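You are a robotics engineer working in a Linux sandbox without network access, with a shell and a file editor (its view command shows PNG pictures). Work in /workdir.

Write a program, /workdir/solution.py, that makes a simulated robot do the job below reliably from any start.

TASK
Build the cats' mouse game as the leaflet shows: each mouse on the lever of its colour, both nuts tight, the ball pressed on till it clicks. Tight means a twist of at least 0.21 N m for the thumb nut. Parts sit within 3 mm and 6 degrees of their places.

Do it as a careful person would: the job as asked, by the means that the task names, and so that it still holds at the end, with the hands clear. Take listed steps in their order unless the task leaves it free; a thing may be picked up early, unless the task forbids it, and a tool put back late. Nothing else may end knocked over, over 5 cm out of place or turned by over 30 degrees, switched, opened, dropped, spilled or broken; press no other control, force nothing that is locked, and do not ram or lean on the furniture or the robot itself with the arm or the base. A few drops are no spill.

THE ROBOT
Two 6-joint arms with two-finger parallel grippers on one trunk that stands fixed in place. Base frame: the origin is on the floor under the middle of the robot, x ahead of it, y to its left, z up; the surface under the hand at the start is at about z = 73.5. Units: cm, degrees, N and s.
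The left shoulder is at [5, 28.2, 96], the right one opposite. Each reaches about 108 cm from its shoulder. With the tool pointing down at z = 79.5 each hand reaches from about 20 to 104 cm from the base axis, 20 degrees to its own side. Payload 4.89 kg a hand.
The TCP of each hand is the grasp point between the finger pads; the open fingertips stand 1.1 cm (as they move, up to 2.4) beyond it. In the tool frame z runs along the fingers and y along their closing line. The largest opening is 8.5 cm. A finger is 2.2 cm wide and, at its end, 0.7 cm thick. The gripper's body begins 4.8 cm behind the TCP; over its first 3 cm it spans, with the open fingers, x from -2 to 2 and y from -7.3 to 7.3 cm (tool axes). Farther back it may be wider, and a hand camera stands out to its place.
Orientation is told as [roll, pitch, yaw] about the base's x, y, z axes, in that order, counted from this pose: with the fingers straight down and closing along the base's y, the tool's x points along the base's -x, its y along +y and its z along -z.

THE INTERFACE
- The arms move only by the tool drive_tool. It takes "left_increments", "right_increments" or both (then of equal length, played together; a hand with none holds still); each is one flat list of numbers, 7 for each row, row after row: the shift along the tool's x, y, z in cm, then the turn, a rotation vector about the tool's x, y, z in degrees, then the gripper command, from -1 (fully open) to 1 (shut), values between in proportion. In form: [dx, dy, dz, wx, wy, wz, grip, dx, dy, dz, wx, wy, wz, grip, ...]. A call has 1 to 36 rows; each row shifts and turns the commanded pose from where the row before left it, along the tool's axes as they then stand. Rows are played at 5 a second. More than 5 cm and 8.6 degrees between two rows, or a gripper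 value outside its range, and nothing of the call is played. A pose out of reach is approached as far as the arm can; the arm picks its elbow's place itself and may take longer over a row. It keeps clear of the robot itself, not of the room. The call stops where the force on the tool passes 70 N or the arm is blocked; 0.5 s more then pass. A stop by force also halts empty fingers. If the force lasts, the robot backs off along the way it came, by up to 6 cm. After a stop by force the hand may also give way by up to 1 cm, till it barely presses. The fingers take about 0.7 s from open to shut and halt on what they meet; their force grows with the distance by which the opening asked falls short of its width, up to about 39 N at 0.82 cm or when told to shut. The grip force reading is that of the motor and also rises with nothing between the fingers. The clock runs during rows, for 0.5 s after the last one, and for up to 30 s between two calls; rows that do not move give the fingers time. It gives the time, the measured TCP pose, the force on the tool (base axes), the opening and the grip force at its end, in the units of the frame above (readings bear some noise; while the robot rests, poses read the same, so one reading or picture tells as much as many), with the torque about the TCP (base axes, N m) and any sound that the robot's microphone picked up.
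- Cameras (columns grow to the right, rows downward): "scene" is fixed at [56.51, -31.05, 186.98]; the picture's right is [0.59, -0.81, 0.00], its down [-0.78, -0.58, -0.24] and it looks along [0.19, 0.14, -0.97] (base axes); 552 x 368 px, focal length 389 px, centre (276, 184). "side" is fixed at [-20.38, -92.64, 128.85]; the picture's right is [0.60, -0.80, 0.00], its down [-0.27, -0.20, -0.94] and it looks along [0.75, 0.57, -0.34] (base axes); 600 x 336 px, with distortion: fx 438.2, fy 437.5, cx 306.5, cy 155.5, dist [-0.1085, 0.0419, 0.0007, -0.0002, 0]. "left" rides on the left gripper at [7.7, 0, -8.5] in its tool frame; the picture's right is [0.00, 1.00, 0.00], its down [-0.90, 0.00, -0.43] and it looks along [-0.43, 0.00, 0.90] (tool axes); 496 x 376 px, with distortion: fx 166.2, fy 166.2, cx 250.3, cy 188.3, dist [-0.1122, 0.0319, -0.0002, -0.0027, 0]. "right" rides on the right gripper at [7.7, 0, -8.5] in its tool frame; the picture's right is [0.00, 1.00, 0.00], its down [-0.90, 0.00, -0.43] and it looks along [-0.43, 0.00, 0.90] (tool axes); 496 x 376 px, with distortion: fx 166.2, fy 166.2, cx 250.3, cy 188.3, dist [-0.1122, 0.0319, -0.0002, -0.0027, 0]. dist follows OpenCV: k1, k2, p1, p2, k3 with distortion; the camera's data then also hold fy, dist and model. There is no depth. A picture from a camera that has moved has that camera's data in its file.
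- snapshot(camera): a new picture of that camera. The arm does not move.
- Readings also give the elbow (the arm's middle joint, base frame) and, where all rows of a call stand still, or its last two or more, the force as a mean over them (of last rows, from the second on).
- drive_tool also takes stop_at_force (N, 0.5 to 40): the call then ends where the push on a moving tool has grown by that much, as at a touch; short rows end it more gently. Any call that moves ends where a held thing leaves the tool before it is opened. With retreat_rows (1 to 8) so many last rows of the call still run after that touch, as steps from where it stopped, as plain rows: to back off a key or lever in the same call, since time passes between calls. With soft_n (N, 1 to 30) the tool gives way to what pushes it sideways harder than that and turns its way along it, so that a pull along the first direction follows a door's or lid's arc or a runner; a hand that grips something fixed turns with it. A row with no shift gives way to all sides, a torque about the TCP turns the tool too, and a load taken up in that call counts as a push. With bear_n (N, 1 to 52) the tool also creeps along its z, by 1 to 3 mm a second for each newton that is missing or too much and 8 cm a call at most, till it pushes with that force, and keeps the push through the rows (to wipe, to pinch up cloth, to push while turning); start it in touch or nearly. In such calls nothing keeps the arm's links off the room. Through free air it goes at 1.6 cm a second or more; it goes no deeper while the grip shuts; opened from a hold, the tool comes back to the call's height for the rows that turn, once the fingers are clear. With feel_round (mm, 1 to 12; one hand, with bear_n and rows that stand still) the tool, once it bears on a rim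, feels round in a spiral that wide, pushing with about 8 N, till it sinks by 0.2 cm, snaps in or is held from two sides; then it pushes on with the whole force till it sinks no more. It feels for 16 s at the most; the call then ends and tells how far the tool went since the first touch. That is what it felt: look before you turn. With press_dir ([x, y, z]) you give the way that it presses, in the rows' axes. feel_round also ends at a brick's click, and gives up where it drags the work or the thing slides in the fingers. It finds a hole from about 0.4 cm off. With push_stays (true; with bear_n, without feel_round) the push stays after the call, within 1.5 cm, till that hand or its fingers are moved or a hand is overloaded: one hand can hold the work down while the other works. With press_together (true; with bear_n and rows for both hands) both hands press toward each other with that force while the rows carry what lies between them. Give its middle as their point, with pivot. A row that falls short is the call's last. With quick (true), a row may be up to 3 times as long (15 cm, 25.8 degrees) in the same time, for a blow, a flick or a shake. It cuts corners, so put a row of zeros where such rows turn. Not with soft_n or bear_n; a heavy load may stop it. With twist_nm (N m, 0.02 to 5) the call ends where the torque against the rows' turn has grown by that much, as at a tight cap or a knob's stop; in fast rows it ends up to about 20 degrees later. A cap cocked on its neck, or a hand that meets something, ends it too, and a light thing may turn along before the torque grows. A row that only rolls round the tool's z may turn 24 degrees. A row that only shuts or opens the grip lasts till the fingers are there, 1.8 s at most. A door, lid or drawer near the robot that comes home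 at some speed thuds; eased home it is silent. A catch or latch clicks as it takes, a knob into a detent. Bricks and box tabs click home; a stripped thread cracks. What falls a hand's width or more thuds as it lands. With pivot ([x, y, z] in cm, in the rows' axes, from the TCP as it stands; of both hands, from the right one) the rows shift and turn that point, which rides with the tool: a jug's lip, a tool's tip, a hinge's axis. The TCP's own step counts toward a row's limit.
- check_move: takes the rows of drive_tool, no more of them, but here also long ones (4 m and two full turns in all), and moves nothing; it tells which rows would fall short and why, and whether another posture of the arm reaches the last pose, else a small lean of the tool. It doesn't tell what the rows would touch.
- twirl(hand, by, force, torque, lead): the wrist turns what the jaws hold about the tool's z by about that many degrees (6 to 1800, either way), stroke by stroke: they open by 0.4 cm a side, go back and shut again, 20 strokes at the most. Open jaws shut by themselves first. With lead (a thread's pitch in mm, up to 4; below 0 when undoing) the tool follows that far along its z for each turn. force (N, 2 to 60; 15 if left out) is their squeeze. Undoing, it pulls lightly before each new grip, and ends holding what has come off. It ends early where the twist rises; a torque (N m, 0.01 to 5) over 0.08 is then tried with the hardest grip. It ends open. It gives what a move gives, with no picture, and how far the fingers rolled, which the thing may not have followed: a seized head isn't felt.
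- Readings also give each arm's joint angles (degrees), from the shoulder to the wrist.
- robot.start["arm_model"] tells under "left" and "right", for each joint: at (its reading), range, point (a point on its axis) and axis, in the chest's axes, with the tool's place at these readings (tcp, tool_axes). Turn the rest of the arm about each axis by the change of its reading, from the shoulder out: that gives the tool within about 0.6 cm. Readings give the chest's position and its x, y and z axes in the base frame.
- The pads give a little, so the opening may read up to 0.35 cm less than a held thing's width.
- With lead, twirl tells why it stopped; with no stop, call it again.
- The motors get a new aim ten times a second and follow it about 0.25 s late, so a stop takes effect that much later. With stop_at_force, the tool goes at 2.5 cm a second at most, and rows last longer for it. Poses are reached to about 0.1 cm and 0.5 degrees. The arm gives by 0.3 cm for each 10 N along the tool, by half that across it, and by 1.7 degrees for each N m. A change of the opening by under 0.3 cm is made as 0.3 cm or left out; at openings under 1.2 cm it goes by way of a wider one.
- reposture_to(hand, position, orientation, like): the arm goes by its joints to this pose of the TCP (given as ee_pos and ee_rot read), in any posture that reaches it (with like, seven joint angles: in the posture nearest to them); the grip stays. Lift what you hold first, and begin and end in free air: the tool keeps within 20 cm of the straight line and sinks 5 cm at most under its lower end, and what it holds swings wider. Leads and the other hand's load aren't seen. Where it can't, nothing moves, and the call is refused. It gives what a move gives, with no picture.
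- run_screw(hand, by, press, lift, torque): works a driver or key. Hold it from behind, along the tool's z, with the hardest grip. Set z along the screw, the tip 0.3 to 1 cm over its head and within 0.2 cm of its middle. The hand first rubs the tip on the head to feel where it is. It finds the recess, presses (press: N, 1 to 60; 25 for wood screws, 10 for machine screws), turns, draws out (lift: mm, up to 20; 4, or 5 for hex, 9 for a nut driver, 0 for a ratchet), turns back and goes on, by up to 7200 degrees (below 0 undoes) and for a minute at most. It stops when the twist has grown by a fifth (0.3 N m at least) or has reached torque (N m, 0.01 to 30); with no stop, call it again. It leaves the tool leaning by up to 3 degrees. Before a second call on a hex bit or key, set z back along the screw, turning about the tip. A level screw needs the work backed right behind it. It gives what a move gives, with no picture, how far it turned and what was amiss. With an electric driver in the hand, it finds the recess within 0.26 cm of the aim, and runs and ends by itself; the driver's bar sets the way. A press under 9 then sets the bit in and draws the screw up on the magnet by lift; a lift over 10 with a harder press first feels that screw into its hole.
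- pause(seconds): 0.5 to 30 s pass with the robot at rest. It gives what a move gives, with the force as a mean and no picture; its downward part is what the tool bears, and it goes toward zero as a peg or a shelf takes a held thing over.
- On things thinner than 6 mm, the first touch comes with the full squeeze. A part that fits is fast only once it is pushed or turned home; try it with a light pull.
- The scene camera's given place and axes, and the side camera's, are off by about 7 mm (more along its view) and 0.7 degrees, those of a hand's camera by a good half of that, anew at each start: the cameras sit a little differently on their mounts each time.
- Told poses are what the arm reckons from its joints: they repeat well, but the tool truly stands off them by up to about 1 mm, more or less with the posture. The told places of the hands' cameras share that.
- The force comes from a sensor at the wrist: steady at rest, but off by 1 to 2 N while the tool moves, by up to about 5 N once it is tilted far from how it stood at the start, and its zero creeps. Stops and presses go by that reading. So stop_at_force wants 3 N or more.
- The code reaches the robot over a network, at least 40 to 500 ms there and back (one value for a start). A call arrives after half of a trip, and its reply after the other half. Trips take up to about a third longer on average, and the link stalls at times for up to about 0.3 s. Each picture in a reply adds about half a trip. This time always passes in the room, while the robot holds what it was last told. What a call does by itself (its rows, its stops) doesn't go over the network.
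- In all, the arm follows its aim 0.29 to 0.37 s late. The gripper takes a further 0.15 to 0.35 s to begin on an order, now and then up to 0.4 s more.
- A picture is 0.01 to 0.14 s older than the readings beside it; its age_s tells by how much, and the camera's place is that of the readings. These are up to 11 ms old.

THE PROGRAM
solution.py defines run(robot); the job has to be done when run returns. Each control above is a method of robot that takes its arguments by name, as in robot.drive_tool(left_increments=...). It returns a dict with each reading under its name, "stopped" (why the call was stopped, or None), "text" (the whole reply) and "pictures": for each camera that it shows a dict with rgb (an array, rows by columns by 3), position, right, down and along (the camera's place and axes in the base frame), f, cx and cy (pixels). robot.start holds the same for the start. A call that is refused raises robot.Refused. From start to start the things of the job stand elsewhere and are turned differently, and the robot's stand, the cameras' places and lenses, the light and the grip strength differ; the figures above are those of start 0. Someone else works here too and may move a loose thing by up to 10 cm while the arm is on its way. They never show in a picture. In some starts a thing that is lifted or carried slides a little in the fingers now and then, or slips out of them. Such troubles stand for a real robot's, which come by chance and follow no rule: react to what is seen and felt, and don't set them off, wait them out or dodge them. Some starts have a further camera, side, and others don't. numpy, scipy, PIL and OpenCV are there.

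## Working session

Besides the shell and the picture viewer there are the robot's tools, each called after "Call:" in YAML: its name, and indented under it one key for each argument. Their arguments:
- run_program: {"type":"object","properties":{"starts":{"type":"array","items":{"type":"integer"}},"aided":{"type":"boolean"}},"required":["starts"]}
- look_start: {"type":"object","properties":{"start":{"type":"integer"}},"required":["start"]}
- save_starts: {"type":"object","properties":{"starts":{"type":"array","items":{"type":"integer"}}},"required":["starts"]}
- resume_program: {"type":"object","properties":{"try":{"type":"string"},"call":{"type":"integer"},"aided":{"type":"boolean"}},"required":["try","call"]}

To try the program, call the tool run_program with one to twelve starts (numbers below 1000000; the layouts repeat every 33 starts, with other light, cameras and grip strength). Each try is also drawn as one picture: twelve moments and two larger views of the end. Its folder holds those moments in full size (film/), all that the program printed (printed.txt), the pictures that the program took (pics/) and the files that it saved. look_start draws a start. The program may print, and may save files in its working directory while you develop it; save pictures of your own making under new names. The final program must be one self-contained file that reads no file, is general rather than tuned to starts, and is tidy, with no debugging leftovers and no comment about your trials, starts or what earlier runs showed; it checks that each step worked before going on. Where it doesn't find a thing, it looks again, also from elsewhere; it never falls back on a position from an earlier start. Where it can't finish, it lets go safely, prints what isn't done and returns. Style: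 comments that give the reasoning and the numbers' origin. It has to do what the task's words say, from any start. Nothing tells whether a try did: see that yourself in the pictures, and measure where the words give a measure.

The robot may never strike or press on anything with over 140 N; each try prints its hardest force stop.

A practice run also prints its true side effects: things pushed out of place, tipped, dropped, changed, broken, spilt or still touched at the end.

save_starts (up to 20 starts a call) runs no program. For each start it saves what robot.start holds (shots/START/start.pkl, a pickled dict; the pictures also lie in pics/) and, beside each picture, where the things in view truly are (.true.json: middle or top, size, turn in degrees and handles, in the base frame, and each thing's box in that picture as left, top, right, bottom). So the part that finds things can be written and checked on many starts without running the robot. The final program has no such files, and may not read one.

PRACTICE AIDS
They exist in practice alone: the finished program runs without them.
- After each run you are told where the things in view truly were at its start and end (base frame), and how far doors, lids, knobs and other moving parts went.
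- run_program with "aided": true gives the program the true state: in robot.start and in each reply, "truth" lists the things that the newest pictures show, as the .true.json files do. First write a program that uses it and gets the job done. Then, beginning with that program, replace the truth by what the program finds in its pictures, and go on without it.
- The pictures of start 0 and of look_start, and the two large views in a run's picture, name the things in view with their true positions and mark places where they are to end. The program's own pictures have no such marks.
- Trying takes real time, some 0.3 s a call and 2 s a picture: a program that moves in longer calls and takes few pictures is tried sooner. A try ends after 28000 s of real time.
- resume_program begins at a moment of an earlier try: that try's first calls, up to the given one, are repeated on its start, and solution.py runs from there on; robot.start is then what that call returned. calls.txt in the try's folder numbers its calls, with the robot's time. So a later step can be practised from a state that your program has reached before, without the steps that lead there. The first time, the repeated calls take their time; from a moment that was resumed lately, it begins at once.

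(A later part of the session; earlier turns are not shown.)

```bash
cd /workdir && cat src/70_hands.py
```

```text
# ----------------------------------------------------------------------------------------------
# Handling: looking, taking and setting down.
# ----------------------------------------------------------------------------------------------

TOUCH = 4  # N; the force reading is off by 1 to 2 N while the tool moves
# How far a part may be off where it was taken, and how far it may slide and swing between the pads.
GRIPPED = (0.06, 0.04, 0.06, 0.3, 0.6, 0.3)
SLID, SWUNG = (0.5, 0.04, 0.5, 0.3, 0.6, 0.3), (0.5, 0.04, 0.5, 0.5, 8, 0.5)


class Setback(Exception):
    """Something did not go as planned, and the step is to be tried again."""


class Hands:
    def __init__(self, robot):
        self.robot, self.scene = robot, Scene()
        self.arms = [Arm(robot, "left"), Arm(robot, "right")]
        # The part in the working hand, the move that it was taken for, and its width in the grip.
        self.held, self.move, self.width = None, None, 0
        self.last, self.attempt, self.undone = None, 0, 0  # the part lifted last, and two counts

    def load(self, arm):
        return self.held if self.held and arm is self.move.arm else None

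    def nearest(self, point):
        return min(self.arms, key=lambda arm: arm.posture(pose(point, DOWN))[0])

    def park(self, arm):
        """Beside the robot and short of the table, the hand is out of the other one's way."""
        home = tool_pose((48, 46 * arm.side, 106))
        if apart(arm.aim, home)[0] > 2:
            self.fly(arm, home)

    def travel(self, arm, goal):
        self.park(next(other for other in self.arms if other is not arm))
        self.fly(arm, goal)

    def route(self, arm, goal):
        """The way across to over the goal. It keeps a held part low and, where it can, off the
        game and away from the table's edge: what slips out shall not fall far or be hard to get."""
        scene, ground, start, load = self.scene, Ground(self.scene), arm.aim, self.load(arm)
        points = np.vstack(hand_points(round(max(arm.asked, arm.opening), 1)))[::3]
        if load:
            points = np.r_[points, apply(load.T, load.shape.cloud[::2])]

        def lack(T):
            links = np.array(arm.posture(T)[2])
            return max(ground.lack(apply(T, points)), 6 - ground.gap(links, 5), 0)

        def inboard(T):
            past = scene.past_side(np.r_[apply(T, points), np.array(arm.posture(T)[2]) + 5 * Y])
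            return arm.within_reach(shifted(T, -max(past - 1.5, 0) * Y))

        def way(bend, share):
            """Bent aside by so much at that share of its length; never steeper than 3 in 2."""
            path = [start, *line(start, goal, 3.0)]
            out = np.interp(np.linspace(0, 1, len(path)), (0, share, 1), (0, bend, 0))
            aside = unit(np.cross((goal - start)[:3, 3], Z))
            path = [shifted(T, k * aside + (min(start[2, 3], goal[2, 3]) - T[2, 3]) * Z)
                    for T, k in zip(path, out)]
            gone = np.r_[0, np.cumsum([sum(apart(a, b) / np.array((1, 3)))
                                       for a, b in zip(path, path[1:])])]
            slope = 1.5 * np.maximum(abs(gone - gone[:, None]) - 4, 0)
            for _ in range(3):  # raised, a pose may be out of reach, and drawn in it may be too low
                path = [inboard(T) for T in path]
                tops = np.array([T[2, 3] + lack(T) for T in path])
                tops[[0, -1]] = np.maximum(tops[[0, -1]], (start[2, 3], goal[2, 3]))
                path = [shifted(T, (z - T[2, 3]) * Z) for T, z in zip(path, (tops - slope).max(1))]
            spots = np.array([T[:3, 3] for T in path])
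            risk = (spots[:, 2] - BOARD + 8 * np.array([scene.over_base(p, 1) for p in spots])
                    + (40 * scene.peril(load, spots) if load else 0))
            return risk[1:] @ np.diff(gone), [arm.within_reach(T) for T in path]

        far = load and np.linalg.norm((goal - start)[:2, 3]) > 10
        bends = product((-12, -8, -4, 4, 8, 12), (0.35, 0.65)) if far else ()
        return min((way(*bend) for bend in ((0, 0.5), *bends)), key=lambda entry: entry[0])[1]

    def fly(self, arm, goal):
        """Goes up, across and down."""
        if self.scene.base.T is None:  # the first looks are all taken from above the post's height
            arm.go(goal, goal)
            return
        across = self.route(arm, goal)
        # The arm lags and would cut the corners, so it waits there.
        up, down = ([arm.within_reach(T) for T in line(a, b, 3.0)] if apart(a, b)[0] > 0.5 else []
                    for a, b in ((arm.aim, across[0]), (across[-1], goal)))
        stopped = arm.go(*up, *up[-1:], *across, *across[-1:] * bool(down), *down, step=4.9)
        self.check_hold(arm)
        if stopped or apart(arm.tool, arm.within_reach(goal))[0] > 3:
            raise Setback(f"the {arm.name} arm did not get where it should")

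    def check_hold(self, arm):
        part, gone = self.load(arm), "left the tool" in (arm.reply["stopped"] or "")
        if part and (gone or arm.opening < part.kind.thinnest - 0.55):
            part.T, part.held, self.held = arm.tool @ part.T, False, None
            part.T[2, 3] = BOARD + 1
            arm.grip(min(self.move.wide, self.move.release))  # they may have shut on the game
            raise Setback(f"the {part.name} is not in the fingers")
        if part and abs(arm.opening - self.width) > 0.5:
            self.width = arm.opening
            raise Setback(f"the {part.name} has turned in the fingers")

    def look_at(self, arm, point, earlier=(), distance=17, but=None):
        """Takes a picture of the point, from a side that the earlier views leave open."""
        ground, options = Ground(self.scene), []
        covers = [b for b in self.scene.bodies(but, near=point, radius=12) if not b.held]
        around = point + 1.2 * ring(8) + 0.5 * Z
        sight = turn(X, -8) @ Z  # just ahead of the fingers
        for lean, yaw, more in product((0, 15, 30, 45), range(-120, 121, 30), (0, 5, 11)):
            R = turn(Y, -lean) @ turn(Z, yaw) @ DOWN
            tool = pose(point - R @ apply(MOUNT, (distance + more) * sight), R)
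            eye, (stretch, roll, _) = (tool @ MOUNT)[:3, 3], arm.posture(tool)
            parallax = min([50, *(angle(eye - point, v.eye[:3, 3] - point) for v in earlier)])
            cost = more / 8 + lean / 50 - parallax / 15 + apart(tool, arm.aim)[1] / 200
            cost += 3 * sum(hidden(around, eye, b.shape, b.T, 0).mean() for b in covers)
            cost += 500 * max(stretch - STRETCH, 0) + 50 * (abs(roll) > 160)
            cost += self.scene.chance.uniform(0, min(self.attempt, 2))  # after a setback, from elsewhere
            options.append((cost, tool))
        tools = [arm.within_reach(tool) for _, tool in sorted(options, key=lambda entry: entry[0])]
        high = arm.within_reach(shifted(tools[0], 20 * Z))
        arm.asked = OPEN
        self.travel(arm, next((T for T in tools if ground.room(arm, T, OPEN, 1.6) > 2
                               and T[2, 3] > BOARD + 7.5), high))
        return arm.look()

    def survey(self):
        """Pictures of all that the arms can reach: a near row leaning forward, then a far one."""
        views = []
        for arm in self.arms:
            arm.asked = OPEN
            # The forearm runs 13 outboard of the hand, and on the left a tall cabinet stands near.
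            outer, inner = (39, 2) if arm.side > 0 else (-62, -14)
            for x, y, z, pitch in [*((68, y, 97, -12) for y in np.linspace(outer, inner, 3)),
                                   *((80, y, 99, 0) for y in np.linspace(inner, outer, 4))]:
                # After a setback the pictures are taken from a little elsewhere.
                inward = self.scene.chance.uniform(0, 4 * min(self.attempt, 2))
                self.travel(arm, tool_pose((x, y - arm.side * inward, z), (0, pitch, 0)))
                views.append(arm.look())
        return views

    def first_look(self):
        """Finds the base, learns from it how the cameras sit, and finds the parts."""
        views = self.survey()
        if not self.scene.find_base(views):
            self.scene.base.T = None
            raise Setback("the base was not found")
        x, y, _ = self.scene.base.T[:3, 3]
        for arm in self.arms[::-1]:
            for angles in (0, 0, 65), (0, -35, 0), (0, 0, -65):
                place = (min(x - 9, 79), arm.side * max(arm.side * (y + 2), -2), 99)
                self.travel(arm, tool_pose(place, angles))
                views.append(arm.look())
        self.scene.calibrate(views)
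        self.scene.find_parts(views)

    def inspect(self, part):
        """Close looks from different sides tell just how a loose part lies."""
        for _ in range(3):
            if part.T is None:
                self.scene.find_again(self.survey())
            if part.T is None:
                break
            point, arm, views = part.centre, self.nearest(part.centre), []
            for _ in range(2 + part.astray):
                views.append(self.look_at(arm, point, views, but=part))
            if self.scene.over_base(point):
                self.scene.find_base_near(views)
            if self.scene.find_near(part, views) and np.linalg.norm(part.centre - point) < 3:
                if part.sort == "mouse" and part.lean < 5:
                    part.T = facing(part, views)
                return views
        raise Setback(f"the {part.name} was not found")

    def take(self, part, move, views):
        """Takes the part as planned, after a last look from just above it."""
        arm, grip = move.arm, inv(part.T) @ move.start @ move.grip
        self.move, part.missed = move, part.missed + 1
        views = ([v for v in views if v.camera is arm.camera]
                 or [self.look_at(arm, part.centre, but=part)])
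        closing = (part.T @ grip)[:3, 1]
        back = RISE * unit(Z - closing * closing[2])
        arm.asked = move.wide
        self.travel(arm, shifted(part.T @ grip, back))
        arm.grip(move.wide)
        views.append(arm.look())
        slack = (0.3, 0.3, 0.02, 0.2, 0.2, 3) if part.flat else (0.3, 0.3, 0.3, 4, 4, 4)
        body, _ = self.scene.judge(part, part.T, views, slack, (2, 1.2, 0.8))
        # Only its edges count here: in the hand's shadow the colour is lost.
        merit = self.scene.judge(part, body.T, views[-1:], ARM_SLACK, (1.2,))[0].support
        if part.sort == "mouse" and part.lean < 5:
            body.T = facing(body, views)
        log("take", part.name, arm.name, "angles", angles_of(body.T @ grip), "shift", body.T[:3, 3] - part.T[:3, 3], f"{apart(body.T, part.T)[1]:.1f}deg merit {merit:.2f}")  # DBG
        if merit < 0.5 or apart(body.T, part.T)[0] > 0.6 or apart(body.T, part.T)[1] > 15:
            raise Setback(f"the {part.name} is not where it was")
        tool = body.T @ grip
        self.close_on(part, move, tool, back)
        if part in (self.scene.base, *self.scene.built):  # the game is only drawn along
            return
        # What lies on the game may be caught in it, and the game must not come up with it.
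        if self.scene.over_base(tool[:3, 3]):
            gap = Ground(self.scene).gap(apply(body.T, part.shape.cloud), 0.2)
            if arm.go(shifted(arm.aim, (1.5 - min(gap, 0)) * Z), step=0.3, stop_at_force=6):
                self.check_hold(arm)
                arm.go(tool)
                self.release(arm, move.wide)
                raise Setback(f"the {part.name} is caught")
        self.last, part.missed = part, 0
        self.draw_in(arm, part)

    def draw_in(self, arm, part):
        """Brings a part that was taken near the table's edge inward, low and slowly, before it is
        lifted: if it slipped out over the edge, it would be lost."""
        scene, ground, start = self.scene, Ground(self.scene), arm.aim
        cloud, middle = apply(start @ part.T, part.shape.cloud), apply(start @ part.T, part.kind.middle)
        # Risks are summed over rows; lifting it and getting away takes some 10.
        least, path = 10 * scene.peril(part, middle), []
        for way in ring(24) if least > 1 else ():
            shifts = [k * way for k in range(15) if arm.reaches(shifted(start, k * way + RISE * Z))]
            room = [min(ground.gap(cloud + shift, 0.4), ground.room(arm, shifted(start, shift), self.width))
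                    for shift in shifts]
            lifts = np.maximum.accumulate(0.6 - np.array(room + room[-1:]))[1:]  # a step ahead
            risk = 0
            for k, (shift, lift) in enumerate(takewhile(lambda entry: entry[1] < 4, zip(shifts, lifts))):
                risk += scene.peril(part, middle + shift, max(lift, 0)) + 0.05
                if risk + 10 * scene.peril(part, middle + shift) < least:
                    least = risk + 10 * scene.peril(part, middle + shift)
                    path = [shifted(start, s + max(z, 0.6) * Z) for s, z in zip(shifts[:k + 1], lifts)]
        if path:
            log("   draw in", path[-1][:3, 3] - start[:3, 3], round(least, 2), round(10 * scene.peril(part, middle), 2))  # DBG
            arm.go(path[0], *path, step=1.5)
            self.check_hold(arm)

    def close_on(self, part, move, tool, back):
        """Brings the open hand to the tool pose, against the direction `back`, and grips."""
        arm = move.arm
        arm.go(shifted(tool, back * 0.9))
        stopped = arm.go(tool, step=0.5, stop_at_force=TOUCH)
        if stopped and apart(arm.tool, tool)[0] > 0.25:
            arm.go(shifted(tool, back))
            raise Setback(f"the fingers met something beside the {part.name}")
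        # A hard grip would squeeze the ball's bore oval, and then it would not go on its pin.
        width = move.width - 0.3 * part.kind.soft
        arm.grip(width if part.kind.soft else 0)
        log("   width", arm.opening, move.width, "off", (inv(arm.tool) @ tool)[:3, 3], rotvec((inv(arm.tool) @ tool)[:3, :3]), "F", arm.read("ft_force"), stopped)  # DBG
        if abs(width - arm.opening) > 0.4:
            arm.grip(move.wide)
            arm.go(shifted(tool, back))
            raise Setback(f"the {part.name} was not gripped as planned")
        # The pads centre the part; along them it is off by as much as the arm fell short.
        part.T = pose((inv(arm.tool) @ tool)[:3, 3] * (1, 0, 1)) @ inv(move.grip)
        self.held, self.move, self.width, part.held = part, move, arm.opening, True

    def in_hand(self, view):
        """Where the held part is in the fingers: as it was taken, unless it has slid."""
        part, others = self.held, self.scene.bodies(self.held, near=view.tool[:3, 3], radius=10)
        # The squeezed ball looks farther off than it is. Hanging straight, it can only slide along z.
        scale = (0.02, 1, 1, 1, 1, 1) if part.kind.soft else 1
        fits = []
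        # A freer fit always matches a little better, so it has to be better by a clear margin.
        for slack, margin in (GRIPPED, 0), (SLID, 0.15), (SWUNG, 0.25):
            body = Body(part.shape, part.T, np.multiply(slack, scale), True, part)
            fit([body], [view], others, (8, 5, 3, 2, 1) if margin else (2, 1.5, 1))
            fits.append((body.support - margin, body))
        taken, best = fits[0][1], max(fits, key=lambda entry: entry[0])[1]
        if max(body.support for _, body in fits) < 0.35:
            raise Setback(f"the {part.name} is not seen in the fingers")
        if best is not taken:
            log("   SLID", (best.T - part.T)[:3, 3], rotvec(best.T[:3, :3] @ part.T[:3, :3].T), np.array([b.support for _, b in fits]))  # DBG
            part.T = best.T
        return Body(part.shape, part.T, taken.slack, True, part)

    def hand_over(self):
        """The other hand takes the held part over in the air."""
        part, first, second = self.held, self.move, self.move.then
        giver, taker = first.arm, second.arm
        self.travel(giver, first.goal @ first.grip)
        self.in_hand(giver.look())
        tool = giver.tool @ part.T @ inv(first.goal) @ second.start @ second.grip
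        back, taker.asked = -RISE * tool[:3, 2], second.wide
        log("   hand over", giver.name, giver.tool[:3, 3], angles_of(giver.tool), tool[:3, 3], angles_of(tool))  # DBG
        self.fly(taker, shifted(tool, 2 * back))
        taker.grip(second.wide)
        self.close_on(part, second._replace(start=second.goal), tool, back)
        self.move = self.move._replace(wide=second.release)
        giver.grip(first.release)
        giver.go(shifted(giver.aim, -2 * RISE * giver.aim[:3, 2]), step=1.5)

    def release(self, arm, opening, rise=RISE):
        part, self.held = self.held, None
        part.T, part.held = arm.tool @ part.T, False
        arm.grip(opening)
        arm.go(arm.within_reach(shifted(arm.aim, rise * Z)), step=1.5)

    def set_down(self, place):
        """Lowers the held part till it touches; returns how far over the place that was."""
        arm, tool = self.move.arm, place @ inv(self.held.T)
        self.travel(arm, shifted(tool, RISE * Z))
        arm.go(shifted(tool, -0.6 * Z), step=0.5, stop_at_force=TOUCH)
        self.check_hold(arm)
        log("   set down", arm.tool[:3, 3] - tool[:3, 3], bool(arm.reply["stopped"]))  # DBG
        return arm.tool[2, 3] - tool[2, 3]

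    def put_back(self):
        self.set_down(self.move.start)
        self.release(self.move.arm, self.move.wide)

    def shift(self, part, move, views):
        """Moves a part to a free spot."""
        self.take(part, move, views)
        if move.then:
            self.hand_over()
        if self.set_down(self.move.goal) < 1:
            self.release(self.move.arm, self.move.release)
        else:  # something has been put there meanwhile
            self.put_back()
            self.scene.find_again(self.survey())

    def nudge(self, part):
        """Slides a part that cannot be gripped a little way, with the shut fingertips on its top."""
        plan = plan_nudge(self.scene, self.arms, part)
        log("nudge", part.name, plan and (plan[0].name, plan[1][:3, 3], angles_of(plan[1]), plan[2]))  # DBG
        if plan:
            arm, tool, shift = plan
            arm.asked = 0
            self.travel(arm, shifted(tool, RISE * Z))
            arm.grip(0)
            arm.go(shifted(tool, -0.5 * Z), step=0.3, stop_at_force=TOUCH)
            log("   touch", arm.tool[:3, 3] - tool[:3, 3], arm.read("ft_force"))  # DBG
            arm.go(shifted(arm.tool, -0.15 * Z))  # the arm gives 0.3 for 10 N: this adds 5 N
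            log("   press", arm.tool[:3, 3] - tool[:3, 3], arm.read("ft_force"))  # DBG
            arm.go(shifted(arm.aim, shift), step=0.3, stop_at_force=12)
            log("   slid", arm.tool[:3, 3] - tool[:3, 3], arm.read("ft_force"), arm.reply["stopped"])  # DBG
            arm.go(shifted(arm.aim, RISE * Z), step=1.5)
            part.T, part.missed = shifted(part.T, shift / 2), 0
        return bool(plan)

    def holds_on(self, part, keep_clear=()):
        """Looks at a loose part; returns the views and the holds on it. If there are none, room is
        made: a loose neighbour is moved, or the part is nudged, or the last step is taken back."""
        scene, nudges = self.scene, 0

        def holds(*without, daring=False):
            return Holds(self.arms, part.kind, [part.T], Ground(scene, part, *without), daring=daring)

        for _ in range(12):
            views = self.inspect(part)
            log("holds", part.name, part.centre, apply(inv(scene.base.T), part.centre), f"merit {part.merit:.2f} lean {part.lean:.0f} flat {part.flat}")  # DBG
            if part.missed > 2 and self.nudge(part):  # it may lie otherwise than it seems to
                continue
            take = holds()
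            if take.hands():
                return views, take
            near = scene.bodies(part, scene.base, *scene.built, *keep_clear, near=part.centre,
                                radius=10) if len(keep_clear) < 3 else []
            in_way = [other for other in near if holds(other).hands()]
            take = holds(daring=True)
            if take.hands() and not in_way:
                return views, take
            undoable = list(takewhile(lambda other: other.sort != "nut", scene.built[::-1]))
            if in_way or holds(*near, daring=True).hands():
                cloud = apply(part.T, part.shape.cloud)
                self.put_aside(max(in_way or near, key=lambda other: depth_in(cloud, other).max()),
                               (*keep_clear, part))
            elif nudges < 4 and self.nudge(part):
                nudges += 1
            elif (part.astray and self.undone < len(STEPS)
                  and holds(*near, *undoable, daring=True).hands()):
                self.undone, other = self.undone + 1, scene.built.pop()
                self.put_aside(other, (*keep_clear, part))
            else:
                break
        raise Setback(f"the fingers have no room at the {part.name}")

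    def put_aside(self, part, keep_clear=()):
        views, take = self.holds_on(part, keep_clear)
        move = plan_rest(self.scene, Ground(self.scene, part, extra=keep_clear), part, take)
        if not move:
            raise Setback(f"there is no free spot for the {part.name}")
        self.shift(part, move, views)
```

```bash
cd /workdir && cat src/45_scene.py src/65_steps.py src/50_arm.py src/99_debug.py
```

```text
# ----------------------------------------------------------------------------------------------
# The scene: what is where.
# ----------------------------------------------------------------------------------------------

TABLE = 73.5  # as the task gives it
BOARD = TABLE + 0.9  # the top of the loose board that the game lies on
# The board's edge is rounded, so it shows a little under the top. The table's front edge and its
# half width are told from the board's middle.
BOARD_SIZE = (17.4, 45.0)
BOARD_SHAPE = Shape().box((-17.4, 17.4), (-45, 45), (-0.9, -0.13), foot=0)
TABLE_FRONT, TABLE_SIDE = -23.35, 67.8

FLAT = (0.8, 0.8, 0.03, 0.1, 0.1, 4)  # the slack of a thing that is known to lie flat
LOOSE = (0.8, 0.8, 0.6, 8, 8, 8)  # and of one that may lean
SNUG = ("keeper", "block", "lid", "drum")  # their holes leave them under a millimetre of play


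class Part(Body):
    def __init__(self, sort, colour):
        super().__init__(KINDS[sort].shape, None)
        self.sort, self.kind, self.colour = sort, KINDS[sort], colour
        self.name = f"{colour} {sort}"
        self.rests = self.kind.rests  # the ways in which it may lie
        self.on_base = None  # its pose on the base, once it is built in
        self.merit, self.flat = 0.0, sort == "base"  # how well it was seen; whether it lies flat
        self.missed = 0  # how often in a row the hands have failed to get it
        self.astray = False

    def upset(self):
        """After a fall it may lie anywhere near, also on the game, and in any way."""
        self.astray, self.rests = True, self.kind.rests + self.kind.falls

    @property
    def centre(self):
        return apply(self.T, self.kind.middle)

    @property
    def lean(self):
        """The angle between its own upright and the room's."""
        return angle((self.T @ self.kind.same)[:, :3, 2], Z).min()


def depth_in(points, body):
    """How deep the points lie inside the body; below 0 outside."""
    points = apply(inv(body.T), points)
    return np.max([-(points @ planes[:, :3].T + planes[:, 3]).max(1)
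                   for planes, _, _ in body.shape.solids], axis=0)


def leaning(kind, T):
    """Pose T tipped to all sides, as far as lifts the part's ends by about 2."""
    middle = apply(T, kind.middle)
    spread = (apply(T, kind.shape.cloud) - middle) * (1, 1, 0)
    lengthwise = np.linalg.svd(spread, full_matrices=False)[2][0]
    for way in (turn(Z, a) @ lengthwise for a in range(0, 360, 90 if kind.long else 45)):
        tip = min(np.degrees(np.arctan(2.2 / (spread @ way).max())), 40)
        for lift in (0, 1.5) if kind.long else (0,):
            yield shifted(turned(T, tip * np.cross(Z, way), middle), lift * Z)


def jiggled(kind, T, chance):
    """Pose T, changed at random by about as much as one edge may be mistaken for the next."""
    spans = np.ptp(kind.shape.cloud, axis=0)
    tips = np.degrees(0.6 / np.hypot(np.roll(spans, 1), np.roll(spans, 2)))
    T = turned(T, T[:3, :3] @ chance.normal(0, tips), apply(T, kind.middle))
    return shifted(T, chance.normal(0, 0.2, 3))


class Scene:
    def __init__(self):
        self.chance = np.random.default_rng(0)
        self.board, self.base = Body(BOARD_SHAPE, np.eye(4), FLAT), Part("base", "beech")
        self.built = []  # the parts that are built in, in their order
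        # Big and plain ones come first: what they explain is not mistaken for a smaller part.
        self.parts = [Part(*entry) for entry in [
            ("lid", "cheese"), ("keeper", "brown"), ("wall", "white"),
            *(("lever", colour) for colour in LANES), *[("drum", "teal")] * 2,
            *[("drum", "beige")] * 2, *[("block", "white")] * 2, ("ball", "pink"),
            *[("nut", "brass")] * 2, *(("mouse", colour) for colour in LANES)]]

    def bodies(self, *but, near=None, radius=30):
        """The things whose places are known."""
        known = [b for b in (self.base, *self.parts) if b not in but and b.T is not None]
        return [b for b in known if near is None or b.held
                or np.linalg.norm(b.T[:2, 3] - near[:2]) < radius + b.kind.size]

    def move_base(self, T):
        self.base.T = T
        for part in self.built:
            part.T = T @ part.on_base

    def fit_game(self, T, slack, views, blurs, trials=()):
        """Fits the base from pose T on, as one body with the parts that sit on it without play.
        `trials` are fitted along, in place of their parts."""
        snug = [p for p in self.built if p.sort in SNUG]
        shape = Shape().join(self.base.shape, np.eye(4))
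        for part in snug:
            shape.join(part.shape, part.on_base)
        game = Body(shape, T, slack)
        fit([game, *trials], views, self.bodies(self.base, *snug, *(t.part for t in trials)), blurs)
        return game

    def floor(self, points):
        """The height of the board or the table under the points; 0 beside the table."""
        x, y, _ = np.moveaxis(apply(inv(self.board.T), points), -1, 0)
        return np.select([(abs(x) < BOARD_SIZE[0]) & (abs(y) < BOARD_SIZE[1]),
                          (x > TABLE_FRONT) & (abs(y) < TABLE_SIDE)], [BOARD, TABLE], 0)

    def at_back(self, points):
        """Whether points lie behind the board, where the leaflet and the basket stand."""
        x, y, _ = np.moveaxis(apply(inv(self.board.T), points), -1, 0)
        return (x > BOARD_SIZE[0] + 2) & (y > -33)

    def past_side(self, points):
        """How far points go beyond 10 from the table's left end; at 15 stands a tall cabinet."""
        x, y, _ = apply(inv(self.board.T), points).T
        return np.max((y - TABLE_SIDE - 10)[x > TABLE_FRONT - 9], initial=-99)

    def peril(self, part, points, height=8):
        """A rough chance that the part ends on the floor if it falls from that height there:
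        it bounces or rolls the farther, the higher it was."""
        x, y, _ = np.moveaxis(apply(inv(self.board.T), points), -1, 0)
        inside = np.maximum(np.minimum(x - TABLE_FRONT, TABLE_SIDE - abs(y)), 0)
        return np.exp(-inside / (1.5 + (0.7 if part.kind.round else 0.4) * height))

    def over_base(self, point, margin=0):
        return all(abs(apply(inv(self.base.T), point)[:2]) < np.add((10, 18), margin))

    def judge(self, part, T, views, slack=LOOSE, blurs=(3, 1.5, 0.9)):
        """Fits the part from pose T on; returns the fitted body and how well it is borne out."""
        body = Body(part.shape, T, slack)
        others = self.bodies(part, near=T[:3, 3], radius=12)
        if not views:
            return body, 0.0
        fit([body], views, others, blurs)
        if part.kind.round:  # its outline says nothing of its spin
            axis = body.T[:3, 2]
            R = swing(T[:3, 2], axis) @ T[:3, :3]
            if abs(axis[2]) < 0.95:  # lying, it is spun so that one of its grips closes level
                R = np.c_[np.cross(unit(np.cross(Z, axis)), axis), unit(np.cross(Z, axis)), axis]
            body.T = pose(body.T[:3, 3], R)
        fill = colour_share(body, part.colour, views, others)
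        body.fill = fill  # DBG
        # A wrong fit often takes a smaller thing for a far one, which then lies in the table.
        # From close by, heights are surer.
        close = min(np.linalg.norm(view.eye[:3, 3] - T[:3, 3]) for view in views) < 26
        sunk = self.sunk(part, body.T) + 0.8 * close
        return body, (body.support * min(fill / 0.5, 1) * min(body.seen / 12, 1)
                      * np.interp(sunk, (1.1, 2), (1, 0.4)))

    def sunk(self, part, T):
        """How deep the part would lie in the board or the table."""
        points = apply(T, part.shape.cloud)
        inside = np.min(BOARD_SIZE - abs(apply(inv(self.board.T), points)[:, :2]), 1)
        return max(np.minimum(BOARD - points[:, 2], inside).max(), TABLE - points[:, 2].min(), 0)

    def find(self, part, overhead, least=0.3, floors=(TABLE, BOARD)):
        """Looks for a part in a view from above, and sets its pose if it is there."""
        guesses = [] if part.T is None else [part.T]
        scores = []
        for score, T in proposals(part, overhead, floors):
            points = apply(T, part.shape.cloud[::5])
            if self.at_back(T[:3, 3]) or any(np.mean(depth_in(points, b) > -0.3) > 0.2
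                                             for b in self.bodies(part, near=T[:3, 3], radius=5) if not b.held):
                continue
            if len(scores) == max(8, 4 * len(part.rests)) or score < 0.5 * max(scores, default=0):
                break
            scores.append(score)
            guesses.append(T)
        fits = [self.judge(part, T, best_views(overhead.views, apply(T, part.kind.middle), 4))
                for T in guesses]
        body, part.merit = max(fits, key=lambda entry: entry[1], default=(None, 0))
        if 0.2 < part.merit < 0.7 + 0.1 * part.astray:  # it may lean on something
            views = best_views(overhead.views, apply(body.T, part.kind.middle), 4)
            fits += [self.judge(part, T, views) for T in leaning(part.kind, body.T)]
            for k in range(36 * part.astray):  # in odd poses, the fit catches on wrong edges
                T = sorted(fits, key=lambda entry: -entry[1])[k % min(len(fits), 6 - k // 7)][0].T
                T = jiggled(part.kind, shifted(T, self.sunk(part, T) * Z), self.chance)
                fits.append(self.judge(part, T, views, blurs=(2, 1.5, 0.9)))
            body, part.merit = max(fits, key=lambda entry: entry[1])
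        part.log = [(0, *f) for f in fits]  # DBG
        if part.merit < least:
            return False
        part.T = body.T
        views = best_views(overhead.views, part.centre, 4)
        if part.sort == "ball":
            T = pointing(part, views, self.bodies(part, near=part.centre, radius=12))
            body, part.merit = self.judge(part, T, views)
            part.T = body.T
        part.flat = self.settle(part, views)
        return True

    def find_near(self, part, views):
        """Looks where the part was, then as far around as someone may have moved it."""
        floors = [TABLE, BOARD]
        if self.over_base(part.centre, 4):
            floors += [BOARD + z for z in (PLATE, 2.8, 4.2, 5.9, 8.1)]  # it may lie on the game
        for radius, least in (4, 0.6), (15, 0.45):
            reach = radius + part.kind.size
            if self.find(part, Overhead(views, part.centre[:2] - reach, part.centre[:2] + reach),
                         least, floors):
                return True
        part.T = None
        return False

    def settle(self, part, views):
        """If the part rests flat on the board or the table, that fixes its height and tilt."""
        floor = self.floor(apply(part.T, part.shape.cloud)).max()
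        for rest, _ in part.rests:
            up = (part.T @ part.kind.same)[:, :3, :3] @ rest[2, :3]
            if part.kind.round:  # it may have rolled
                axes = (part.T @ part.kind.same)[:, :3, 2]
                across = unit(Z - axes * axes[:, 2:])
                up = axes * rest[2, 2] + across * np.sqrt(max(1 - rest[2, 2] ** 2, 0))
            R = swing(max(up, key=lambda v: v[2]), Z) @ part.T[:3, :3]
            T = pose(part.centre - R @ part.kind.middle, R)
            T[2, 3] = floor - (part.shape.cloud @ R[2]).min()
            points = apply(T, part.shape.cloud)
            gaps = (points - apply(part.T, part.shape.cloud))[:, 2]
            # With no neighbour or edge to lean on it must lie flat, whatever shadows suggest.
            free = np.ptp(self.floor(points)) == 0 and all(
                depth_in(points, b).max() < -0.3
                for b in self.bodies(part, near=T[:3, 3], radius=13) if not b.held)
            if np.abs(gaps).max() < (0.7 if free else 0.45) and apart(T, part.T)[1] < 6 + 4 * free:
                flat, merit = self.judge(part, T, views, FLAT, (1.5, 0.9))
                if merit > (0.7 if free else 0.9) * part.merit:
                    part.T = flat.T
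                    return True
        return False

    def find_base(self, views):
        """Finds the base, with it how the cameras sit on the hands, and the board under it."""
        region = (56, -90), (122, 76)
        fits = [self.judge(self.base, T, best_views(views, T[:3, 3], 3), FLAT)[0]
                for _, T in proposals(self.base, Overhead(views, *region), [BOARD])[:10]]
        if not fits:
            return False
        self.base.T = max(fits, key=lambda body: body.support * min(body.seen / 300, 1)).T
        self.calibrate(views)
        overhead = Overhead(views, *region)

        def middle(axis, edges, near, within):
            """Where the long straight edges across this axis match their known spacing."""
            lines = [np.roll(overhead.layer(z)[1][..., 0].mean(1 - axis) * (1 - 2 * axis),
                             -round(offset / CELL)) for offset, z in edges]
            places = overhead.low[axis] + CELL * np.arange(len(lines[0]))
            return places[np.argmax(gaussian_filter1d(sum(lines), 1.5) * (abs(places - near) < within))]

        # The base lies about in the board's middle. Farther off, the table's ends would pass for
        # the board's, which are 23 from them.
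        (x, y), near = BOARD_SIZE, self.base.T[:2, 3]
        self.board.T = pose((
            middle(0, [(TABLE_FRONT, TABLE), (-x, BOARD), (x, BOARD)], near[0], x),
            middle(1, [(-TABLE_SIDE, TABLE), (-y, BOARD), (y, BOARD), (TABLE_SIDE, TABLE)], near[1], 11.5),
            BOARD))
        fit([self.board], views, [self.base])
        return min(self.base.support, self.board.support) > 0.5

    def calibrate(self, views):
        """Fits how the cameras sit on the hands: only then do views from all sides agree."""
        near = [v for v in views if abs(v.eye[1, 3] - self.base.T[1, 3]) < 34]
        self.base.T = pose((*self.base.T[:2, 3], BOARD), turn(Z, heading(self.base.T)))
        self.base.slack = np.array((1, 1, 0.003, 0.02, 0.02, 4))
        fit([self.base], near, (), (4, 2.5, 1.5, 1), dict.fromkeys(v.camera for v in near))

    def find_parts(self, views):
        middle = self.board.T[:2, 3]
        overhead = Overhead(views, middle - (29, TABLE_SIDE), middle + (30, TABLE_SIDE))
        for least in 0.65, 0.3:  # a doubtful find must not take the place of a sure one
            for part in self.parts:
                if part.T is None:
                    self.find(part, overhead, least)

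    def find_again(self, views):
        """Forgets the loose parts that are no longer seen in their places, and seeks them."""
        self.find_base_near(views)
        for part in self.bodies(self.base, *self.built):
            if not part.held and self.judge(
                    part, part.T, best_views(views, part.centre, 4))[1] < 0.45:
                part.T = None
        self.find_parts(views)

    def find_base_near(self, views):
        """Follows the base where it was nudged, or finds it as far off as it may have been put."""
        before = self.base.T

        def tried(T):
            self.move_base(T)
            # Where it overhangs the board, it may dip by half a degree.
            body = self.fit_game(T, (0.8, 0.8, 0.05, 0.3, 0.3, 4), best_views(views, T[:3, 3], 4),
                                 (6, 3, 1.5, 0.8))
            return body.support * min(body.seen / 100, 1), body.T

        fits = [tried(before)]
        if fits[0][0] < 0.62:
            overhead = Overhead(views, before[:2, 3] - 32, before[:2, 3] + 32)
            fits += [tried(T) for T in [
                T for _, T in proposals(self.base, overhead, [BOARD])
                if apart(T, before)[0] < 14 and apart(T, before)[1] < 70][:5]]
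        support, T = max(fits, key=lambda entry: entry[0])
        log("base", T[:3, 3], rotvec(T[:3, :3]), np.array([f[0] for f in fits]))  # DBG
        self.move_base(T if support > 0.5 else before)
        return support > 0.5
# ----------------------------------------------------------------------------------------------
# The leaflet's steps 2 to 10.
# ----------------------------------------------------------------------------------------------

# at: the part's origin on the base; entry: how far above that it first meets its peg or slot.
Step = namedtuple("Step", "sort colour at entry")

STEPS = [
    *(Step("lever", colour, (AXLE_X + 1.3, y, 2.82), 1.9) for colour, y in LANES.items()),
    Step("keeper", "brown", (AXLE_X, MIDDLE, 5.3), 1.5),
    *(Step("mouse", colour, (STUD_X, y, 4.02), 1.5) for colour, y in LANES.items()),
    *(Step("block", "white", (STUD_X, y, 4.18), 7.8) for y in ENDS),
    Step("wall", "white", (WALL_X, MIDDLE, 4.18), 0.8),
    Step("lid", "cheese", (STUD_X, MIDDLE, 7.58), 2.25),
    *(Step("nut", "brass", (STUD_X, y, 9.18), 1.0) for y in ENDS),
    *(Step("drum", colour, (*POST, 3.4 + 4 * k), 17.4 - 4 * k)
      for k, colour in enumerate(("beige", "teal", "beige", "teal"))),
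    Step("ball", "pink", (*POST, 20.5), 1.2),
]
# ----------------------------------------------------------------------------------------------
# The arms.
# ----------------------------------------------------------------------------------------------

DOWN = np.diag([-1.0, 1.0, -1.0])  # the tool at roll, pitch and yaw 0
OPEN = 8.5
STRETCH = 0.992  # the elbow is still bent by 15 degrees


def tool_pose(at, angles=(0, 0, 0)):
    return pose(at, Rotation.from_euler("xyz", angles, degrees=True).as_matrix() @ DOWN)


def angles_of(T):
    return Rotation.from_matrix(T[:3, :3] @ DOWN).as_euler("xyz", degrees=True)


def line(A, B, step, angle_step=8.4):
    """Poses from A (left out) to B. Roll, pitch and yaw change evenly, so the wrist never goes
    round the back, where its joint ends."""
    a, b = angles_of(A), angles_of(B)
    roll, pitch, yaw = abs(b - a)
    count = int(max(np.linalg.norm(B[:3, 3] - A[:3, 3]) / step,
                    np.hypot(roll + yaw, pitch) / angle_step)) + 1
    return [tool_pose(A[:3, 3] + s * (B[:3, 3] - A[:3, 3]), a + s * (b - a))
            for s in np.arange(1, count + 1) / count]


class Arm:
    """One arm: where its links go, how it is driven, and its camera."""

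    # Link lengths from arm_model: upper arm, forearm, sideways step, wrist link, wrist to TCP.
    UPPER, FORE, SIDE, WRIST, HAND = 42.5, 39.2, 13.3, 10.0, 24.2

    def __init__(self, robot, name):
        self.robot, self.name, self.side = robot, name, 1 if name == "left" else -1
        self.reply, self.camera, self.clicked = robot.start, Camera(), False
        self.shoulder = (np.array(robot.start["chest position"]) + np.array(
            robot.start["arm_model"][name]["point"][0]) @ np.array(robot.start["chest axes"]))
        self.aim, self.asked = self.tool, OPEN  # the commanded pose and opening
        self.shunned = []  # tool poses at which the present step has gone wrong

    def read(self, key):
        return np.array(self.reply[f"{self.name}_{key}"], float)

    @property
    def tool(self):
        return tool_pose(self.read("ee_pos"), self.read("ee_rot"))

    @property
    def opening(self):
        return float(self.read("width"))

    def posture(self, T):
        """For tool poses: the stretch of the arm (1 is straight), the last joint's angle, and
        the points that its wrist and forearm run through."""
        along = T[..., :3, 2]
        wrist = T[..., :3, 3] - self.HAND * along
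        x, y, _ = np.moveaxis(wrist - self.shoulder, -1, 0)
        bearing = np.arctan2(y, x) + self.side * np.arcsin(np.minimum(self.SIDE / np.hypot(x, y), 1))
        across = np.stack([-np.sin(bearing), np.cos(bearing), 0 * bearing], -1)
        link = unit(np.cross(along, across))
        bend = wrist - self.WRIST * link
        end = bend + self.side * self.SIDE * across
        roll = np.degrees(np.arctan2(-np.sum(link * T[..., :3, 1], -1),
                                     -np.sum(link * T[..., :3, 0], -1)))
        stretch = np.linalg.norm(end - self.shoulder, axis=-1) / (self.UPPER + self.FORE)
        return stretch, roll, [wrist, bend, (bend + end) / 2, end,
                               *(end + k * unit(self.shoulder - end) for k in (8, 16, 24))]

    def reaches(self, T):
        stretch, roll, _ = self.posture(T)
        return stretch < STRETCH and abs(roll) < 160 and abs(angles_of(T)[2]) < 170

    def within_reach(self, T):
        """T, drawn in toward the shoulder if it is too far out."""
        for _ in range(3):
            excess = max(self.posture(T)[0] - STRETCH, 0) * (self.UPPER + self.FORE)
            T = shifted(T, excess * unit((self.shoulder - T[:3, 3]) * (1, 1, 0)))
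        return T

    def rows(self, path):
        rows, last = [], self.aim
        for T in path:
            step = inv(last) @ T
            rows += [*step[:3, 3], *rotvec(step[:3, :3]), 1 - 2 * self.asked / OPEN]
            last = T
        return [float(value) for value in rows]

    def note(self, reply, goal):
        """Keeps the commanded pose: by reckoning, which has no noise, unless the tool is elsewhere."""
        self.reply = reply
        self.clicked |= any(sound in str(reply.get("heard")) for sound in ("snap", "click"))
        distance, turning = apart(goal, self.tool)
        self.aim = self.tool if reply["stopped"] or distance > 0.15 or turning > 0.6 else goal

    def play(self, path, **options):
        """Drives through the poses; returns why it was stopped, or None."""
        while path:
            piece, path = path[:36], path[36:]
            self.note(self.robot.drive_tool(**{f"{self.name}_increments": self.rows(piece)},
                                            **options), piece[-1])
            if self.reply["stopped"] or not path:
                break
            path = line(self.aim, path[0], 4.9) + path[1:]
        return self.reply["stopped"]

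    def go(self, *goals, step=4.0, **options):
        path = [self.aim]
        for goal in goals:
            path += line(path[-1], goal, step)
        return self.play(path[1:], **options)

    def grip(self, opening):
        self.asked = float(np.clip(opening, 0, OPEN))
        for _ in range(3):  # a thing that shifts between the pads ends the call early
            if not self.play([self.aim] * 2):
                break
        return self.opening

    def look(self):
        picture = self.robot.snapshot(camera=self.name)["pictures"][self.name]
        self.camera.places.append(apply(inv(self.tool), picture["position"]))
        return View(picture, self.camera, self.opening)


import pickle, time, os, traceback
np.set_printoptions(precision=2, suppress=True, linewidth=250)
CALLS = [0]
LOG = []
def log(*a):
    with open("log.txt", "a") as f: print(f"[{CALLS[0]}]", *a, file=f)
def state_of(b):
    S = b.scene
    return dict(parts=[(p.T, p.held, p.on_base, p.flat, p.merit) for p in (S.base, *S.parts)], board=S.board.T, built=[S.parts.index(p) for p in S.built],
                arms=[(a.aim, a.asked, a.camera.error, a.camera.woods) for a in b.arms], width=b.width, calls=CALLS[0], places=[np.median(a.camera.places, 0) if a.camera.places else None for a in b.arms],
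                move=b.move and tuple(b.move._replace(arm=b.arms.index(b.move.arm), then=None)))
def restore(b, st):
    S = b.scene
    for p, v in zip((S.base, *S.parts), st["parts"]):
        p.T, p.held, p.on_base, p.flat, p.merit = v
        if p.held: b.held = p
    S.built[:] = [S.parts[k] for k in st["built"]] if "built" in st else sorted((p for p in S.parts if p.on_base is not None), key=lambda p: np.argmin([np.linalg.norm(p.on_base[:3, 3] - s.at) for s in STEPS]))
    S.board.T, b.width, CALLS[0] = st["board"], st["width"], st["calls"]
    if st.get("move"): m = Move(*st["move"]); b.move = m._replace(arm=b.arms[m.arm])
    for a, v in zip(b.arms, st["arms"]):
        a.aim, a.asked, a.camera.error, a.camera.woods = v
        a.camera.places = [st["places"][b.arms.index(a)]] * 20 if "places" in st else []
        a.camera.woods = [w for w in a.camera.woods if not np.isnan(w).any()]
MARKS = {}
def mark(name, b, **more):
    st = state_of(b); st.update({k: tuple(v) if isinstance(v, tuple) else v for k, v in more.items()}); st["name"] = name
    MARKS[CALLS[0]] = st
    if name != "hover": log("=====", name, more.get("step", ("", ""))[:2], f"t={max(a.reply['time'] for a in b.arms):.0f}")
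    pickle.dump((MARKS, LOG), open("marks.pkl", "wb"))
class Spy:
    def __init__(self, robot):
        self.robot, self.start, self.b, self.Refused = robot, robot.start, None, robot.Refused
    def __getattr__(self, name):
        def call(**k):
            r = getattr(self.robot, name)(**k)
            CALLS[0] += 1
            e = {x: y for x, y in r.items() if x not in ("pictures", "text", "truth")}
            if name == "snapshot":
                e["picture"] = {x: y for x, y in r["pictures"][k["camera"]].items() if x != "rgb"}
                e["state"] = state_of(self.b) if self.b else None
                e["opening"] = [a.opening for a in self.b.arms if a.name == k["camera"]][0]
                e["tool"] = [a.tool for a in self.b.arms if a.name == k["camera"]][0]
                e["truth"] = r.get("truth")
                os.makedirs("views", exist_ok=True)
                cv2.imwrite(f"views/{CALLS[0]}.png", np.asarray(r["pictures"][k["camera"]]["rgb"])[:, :, ::-1])
                if e["state"]: e["state"]["arms"] = [(*v[:3], np.median(v[3], 0) if v[3] else None) for v in e["state"]["arms"]]
            elif r["stopped"] or name != "drive_tool": e["text"] = r["text"]
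            for x in r:
                if 'leant' in x or 'blocked' in str(r.get('stopped')) and x == 'stopped': log('!!!!', x, r['stopped'])
            LOG.append((CALLS[0], name, {x: y for x, y in k.items()}, e))
            return r
        return call
_init = Hands.__init__
def _spied(self, robot):
    spy = Spy(robot); _init(self, spy); spy.b = self
Hands.__init__ = _spied
_run = run
def guarded(f):
    def run(robot):
        try: f(robot)
        except SystemExit: pass
        except Exception: print(traceback.format_exc()[-700:])
        pickle.dump((MARKS, LOG), open("marks.pkl", "wb"))
    return run
run = guarded(_run)
def resumed(robot, run, call):
    """Builder in the state of the last mark or snapshot up to this call."""
    M, L = pickle.load(open(f"/workdir/runs/{run}/marks.pkl", "rb"))
    start = pickle.load(open("/workdir/shots/0/start.pkl", "rb"))
    class R:
        def __getattr__(self, name): return getattr(robot, name)
    r = R(); r.start = start
    b = Builder(r)
    if call in M: st = M[call]
    else:
        st = [l for l in L if l[0] <= call and l[1] == "snapshot"][-1][3]["state"]
        st["arms"] = [(*v[:3], [v[3]] * 9) for v in st["arms"]]
    restore(b, st); CALLS[0] = call
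    MARKS.update({k: v for k, v in M.items() if k <= call}); LOG.extend(l for l in L if l[0] <= call)
    for a in b.arms:
        a.reply = [l for l in L if l[0] <= call and l[1] != "snapshot"][-1][3]
        if call not in M: a.aim = a.tool
    return b, st
def extra(r):
    return [l for l in r["text"].split("\n") if not l.startswith(("time", "left", "right", "chest", "hardest", "stops so"))]
```

```bash
cd /workdir && sed -n '/^class Kind/,$p' src/20_parts.py; cat exp/flip.py; cat lg.py | head -60
```

```text
class Kind:
    """What all parts of one sort share.

    same:  the turns that leave it looking and fitting as before
    rests: the ways it can lie on a flat top, the way it is built in first: its turn, and the
           height at which its outline is sharpest from above
    falls: the same for the ways in which it lies only after a fall
    grips: point and direction of each line along which the fingers may close, and the width there
    depths: how far past that line the fingertips may go
    sides: how far beside that line the middle of the pads may be
    soft:  whether the grip squashes it
    """

    def __init__(self, shape, same, rests, grips, depths, falls=(), sides=(0,), round_=False,
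                 soft=False):
        self.shape, self.grips, self.depths, self.sides = shape, grips, depths, sides
        self.round, self.soft = round_, soft
        self.middle = (shape.cloud.min(0) + shape.cloud.max(0)) / 2
        self.size = np.linalg.norm(shape.cloud, axis=1).max()
        self.long = self.size > 5
        self.thinnest = min(*np.ptp(shape.cloud, axis=0), *(width for *_, width in grips))
        self.same = np.array([pose(rot=R) for R in same])
        self.rests, self.falls = ([(pose((0, 0, -(shape.cloud @ R[2]).min()), R), level)
                                   for R, level in ways] for ways in (rests, falls))

    def yaws(self, rest, step):
        """The turns on the floor, a step apart, that differ for a part that rests so."""
        twins = (rest @ self.same @ inv(rest))[:, 2, 2] > 0.999
        return np.arange(0, 360 / twins.sum() - 1, step)


LEVEL = np.eye(3)
HALF_TURNS = [LEVEL, turn(X, 180), turn(Y, 180), turn(Z, 180)]
SPINS = [turn(Z, a) for a in range(0, 360, 15)]
FLIPS_AND_SPINS = SPINS + [R @ turn(X, 180) for R in SPINS]

THIN = (-0.2, 0, 0.15, 0.3, 0.4)  # a flat part leaves the fingertips little room over the table

KINDS = {
    "base": Kind(base_shape(), [LEVEL], [(LEVEL, PLATE)],
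                 [((AXLE_X, MIDDLE - 5, 3.6), *way) for way in ((Y, 2.75), (X, 2.4))], (0.5, 1.0)),
    # A fallen lever lies on its peg and its paw, and it may lean on an end of its axle as well.
    "lever": Kind(lever_shape(), [LEVEL], [(LEVEL, 1.1)],
                  [((x, 0, 0.52), *way) for x in (2.2, 4.0, -3.7, 6.8)
                   for way in ((Y, 2.0), (Z, 1.05))], THIN,
                  [(turn(Y, -4) @ turn(X, 180), 2.0), (turn(X, 133), 2.2), (turn(X, -133), 2.2)]),
    "keeper": Kind(slab(2.36, 24.94, 1.16, [(0, y, 0.45) for y in (-11.3, 11.3)]), HALF_TURNS,
                   [(LEVEL, 1.2)], [((0, y, 0), *way) for y in (0, 5, -5, 9, -9)
                                    for way in ((X, 2.4), (Z, 1.2))], THIN, [(turn(Y, 90), 2.4)]),
    "mouse": Kind(mouse_shape(), [LEVEL], [(LEVEL, 2.2), (turn(Y, 92), 1.5)],
                  [*(((0, 0, 1.5), R[1], 2.7) for R in SPINS[:12]), ((0, 0, 2.25), Z, 4.5)],
                  (0.3, 0.6, 1.0), round_=True),
    "block": Kind(slab(5.54, 2.38, 5.44, [(0, 0, 0.43), (-1.8, 0, 0.33), (1.8, 0, 0.33)]),
                  HALF_TURNS, [(LEVEL, 5.5), (turn(X, 90), 2.4), (turn(Y, 90), 5.6)],
                  [((0, 0, 0), X, 5.6), ((0, 0, 0), Y, 2.4)], (-0.6, -0.3, 0, 0.3)),
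    "wall": Kind(slab(1.55, 24.8, 5.47), HALF_TURNS, [(LEVEL, 5.5), (turn(Y, 90), 1.6)],
                 [*(((0, y, 1.5), X, 1.6) for y in (0, 3, -3, 6, -6, 10, -10)),
                  *(((0, y, 0), Z, 5.5) for y in (0, 5, -5, 9, -9))], (0, 0.5, 1.0)),
    "lid": Kind(slab(5.58, 25.58, 1.16, [(0, y, 1.81) for y in (-7.5, -2.5, 2.5, 7.5)]
                     + [(0, y, 0.42) for y in (-11.3, 11.3)]), HALF_TURNS,
                [(LEVEL, 1.2)], [*(((0, y, 0), X, 5.6) for y in (0, 5, -5, 10, -10)),
                                 *(((1.5, y, 0), Z, 1.2) for y in (0, 5, -5))], THIN,
                [(turn(Y, 90), 5.6)]),
    # Hub up, a nut lies so low that a leaning hand gets it only with the corners of the pads.
    "nut": Kind(nut_shape(), SPINS, [(LEVEL, 1.4), (turn(Y, 90), 1.5), (turn(Y, 180), 1.0)],
                [((0, 0, 0), Y, 2.8)], (0.05, 0.2, 0.45, 0.7), [(turn(Y, 41), 1.5)],
                sides=(0, 0.75, -0.75), round_=True),
    "drum": Kind(drum_shape(), FLIPS_AND_SPINS, [(LEVEL, 4.0), (turn(Y, 90), 3.0)],
                 [((0, 0, 0), Y, 5.2)], (0.4, 0.8, 1.2), round_=True),
    # Lying, the ball leans on its collar's rim: 2.84 cos 75 + 1.32 sin 75 is its radius.
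    "ball": Kind(ball_shape(), SPINS, [(LEVEL, 3.0), (turn(Y, 75), 2.2)], [((0, 0, 0), Y, 4.0)],
                 (0.5, 0.8, 1.1, 1.4), round_=True, soft=True),
}

# Colours as ln(red / green), ln(green / blue) and ln(brightness), less those of the wood around.
COLOURS = {
    "red": (0.55, -0.14, -0.3), "yellow": (0.03, 0.39, 0.1), "green": (-0.55, 0.18, -0.28),
    "blue": (-0.38, -0.58, -0.25), "teal": (-0.68, -0.23, -0.3), "beige": (-0.01, 0.09, 0.06),
    "white": (-0.12, -0.16, 0.45), "brown": (0.12, 0.0, -0.56), "cheese": (-0.01, 0.37, 0.19),
    "brass": (0.12, 0.46, -0.55), "pink": (0.25, -0.3, 0.1), "beech": (0.04, 0.04, 0.07),
    "ear": (0.12, -0.28, 0.2),
}
@guarded
def run(robot):
    b, st = resumed(robot, '034_start55', 730)
    x0 = b.scene.base.T[0, 3]
    b.stretch_for = lambda T: 0.99 + (T[0, 3] - x0) / 81
    b.fetch_base()
    del b.stretch_for
    for p in b.scene.parts:
        if p.sort == "nut" and p not in b.scene.built: p.upset()
    while len(b.scene.built) < 15:
        b.persist(b.build_next)
    b.finish()
import pickle,sys
from core import *
np.set_printoptions(precision=2,suppress=True,linewidth=220)
def loadlog(run): return pickle.load(open(f'/workdir/runs/{run}/marks.pkl','rb'))
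def view_of(run,entry,cams=None):
    n,_,k,e=entry; p=dict(e['picture']); p['rgb']=cv2.imread(f'/workdir/runs/{run}/views/{n}.png')[:,:,::-1].copy()
    a=e['state']['arms'][0 if k['camera']=='left' else 1]
    if cams is not None and k['camera'] in cams: c=cams[k['camera']]
    else:
        c=Camera(); c.error=a[2].copy(); c.woods=[a[3]]*9 if a[3] is not None else []
        if cams is not None: cams[k['camera']]=c
    pl=e['state'].get('places',[None,None])[0 if k['camera']=='left' else 1]
    c.places=[pl if pl is not None else (7.532,0.017,-8.17) if run.endswith('start14') and k['camera']=='right' else (7.68,0.01,-8.425)]
    v=View(p,c,e['opening']); v.n=n; v.hand=k['camera']; v.state=e['state']; v.truth=e.get('truth'); return v
def getviews(run,ns):
    M,L=loadlog(run); D={l[0]:l for l in L}; cams={}
    return [view_of(run,D[n],cams) for n in ns]
def scene_of(st):
    S=Scene()
    for p,v in zip((S.base,*S.parts),st['parts']): p.T,p.held,p.on_base,p.flat,p.merit=v
    S.board.T=st['board']; return S
if __name__=='__main__':
    M,L=loadlog(sys.argv[1]); a,b=int(sys.argv[2]),int(sys.argv[3])
    for n,name,k,e in L:
        if a<=n<=b:
            if name=='snapshot': print(n,'snap',k['camera']); continue
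            h=k.get('hand') or ('left' if 'left_increments' in k else 'right'); rows=np.reshape(k.get(h+'_increments',[0]*7),(-1,7))
            print(n,name[:5],h[0],len(rows),rows[:,:6].sum(0),{x:y for x,y in k.items() if 'incr' not in x},f"t{e['time']:.1f}",np.array(e[h+'_ee_pos']),np.array(e[h+'_ee_rot']),'w',e[h+'_width'],'F',np.array(e[h+'_ft_force']),(e['stopped'] or '')[:int(sys.argv[4]) if len(sys.argv)>4 else 0],e.get('sound',''))
```

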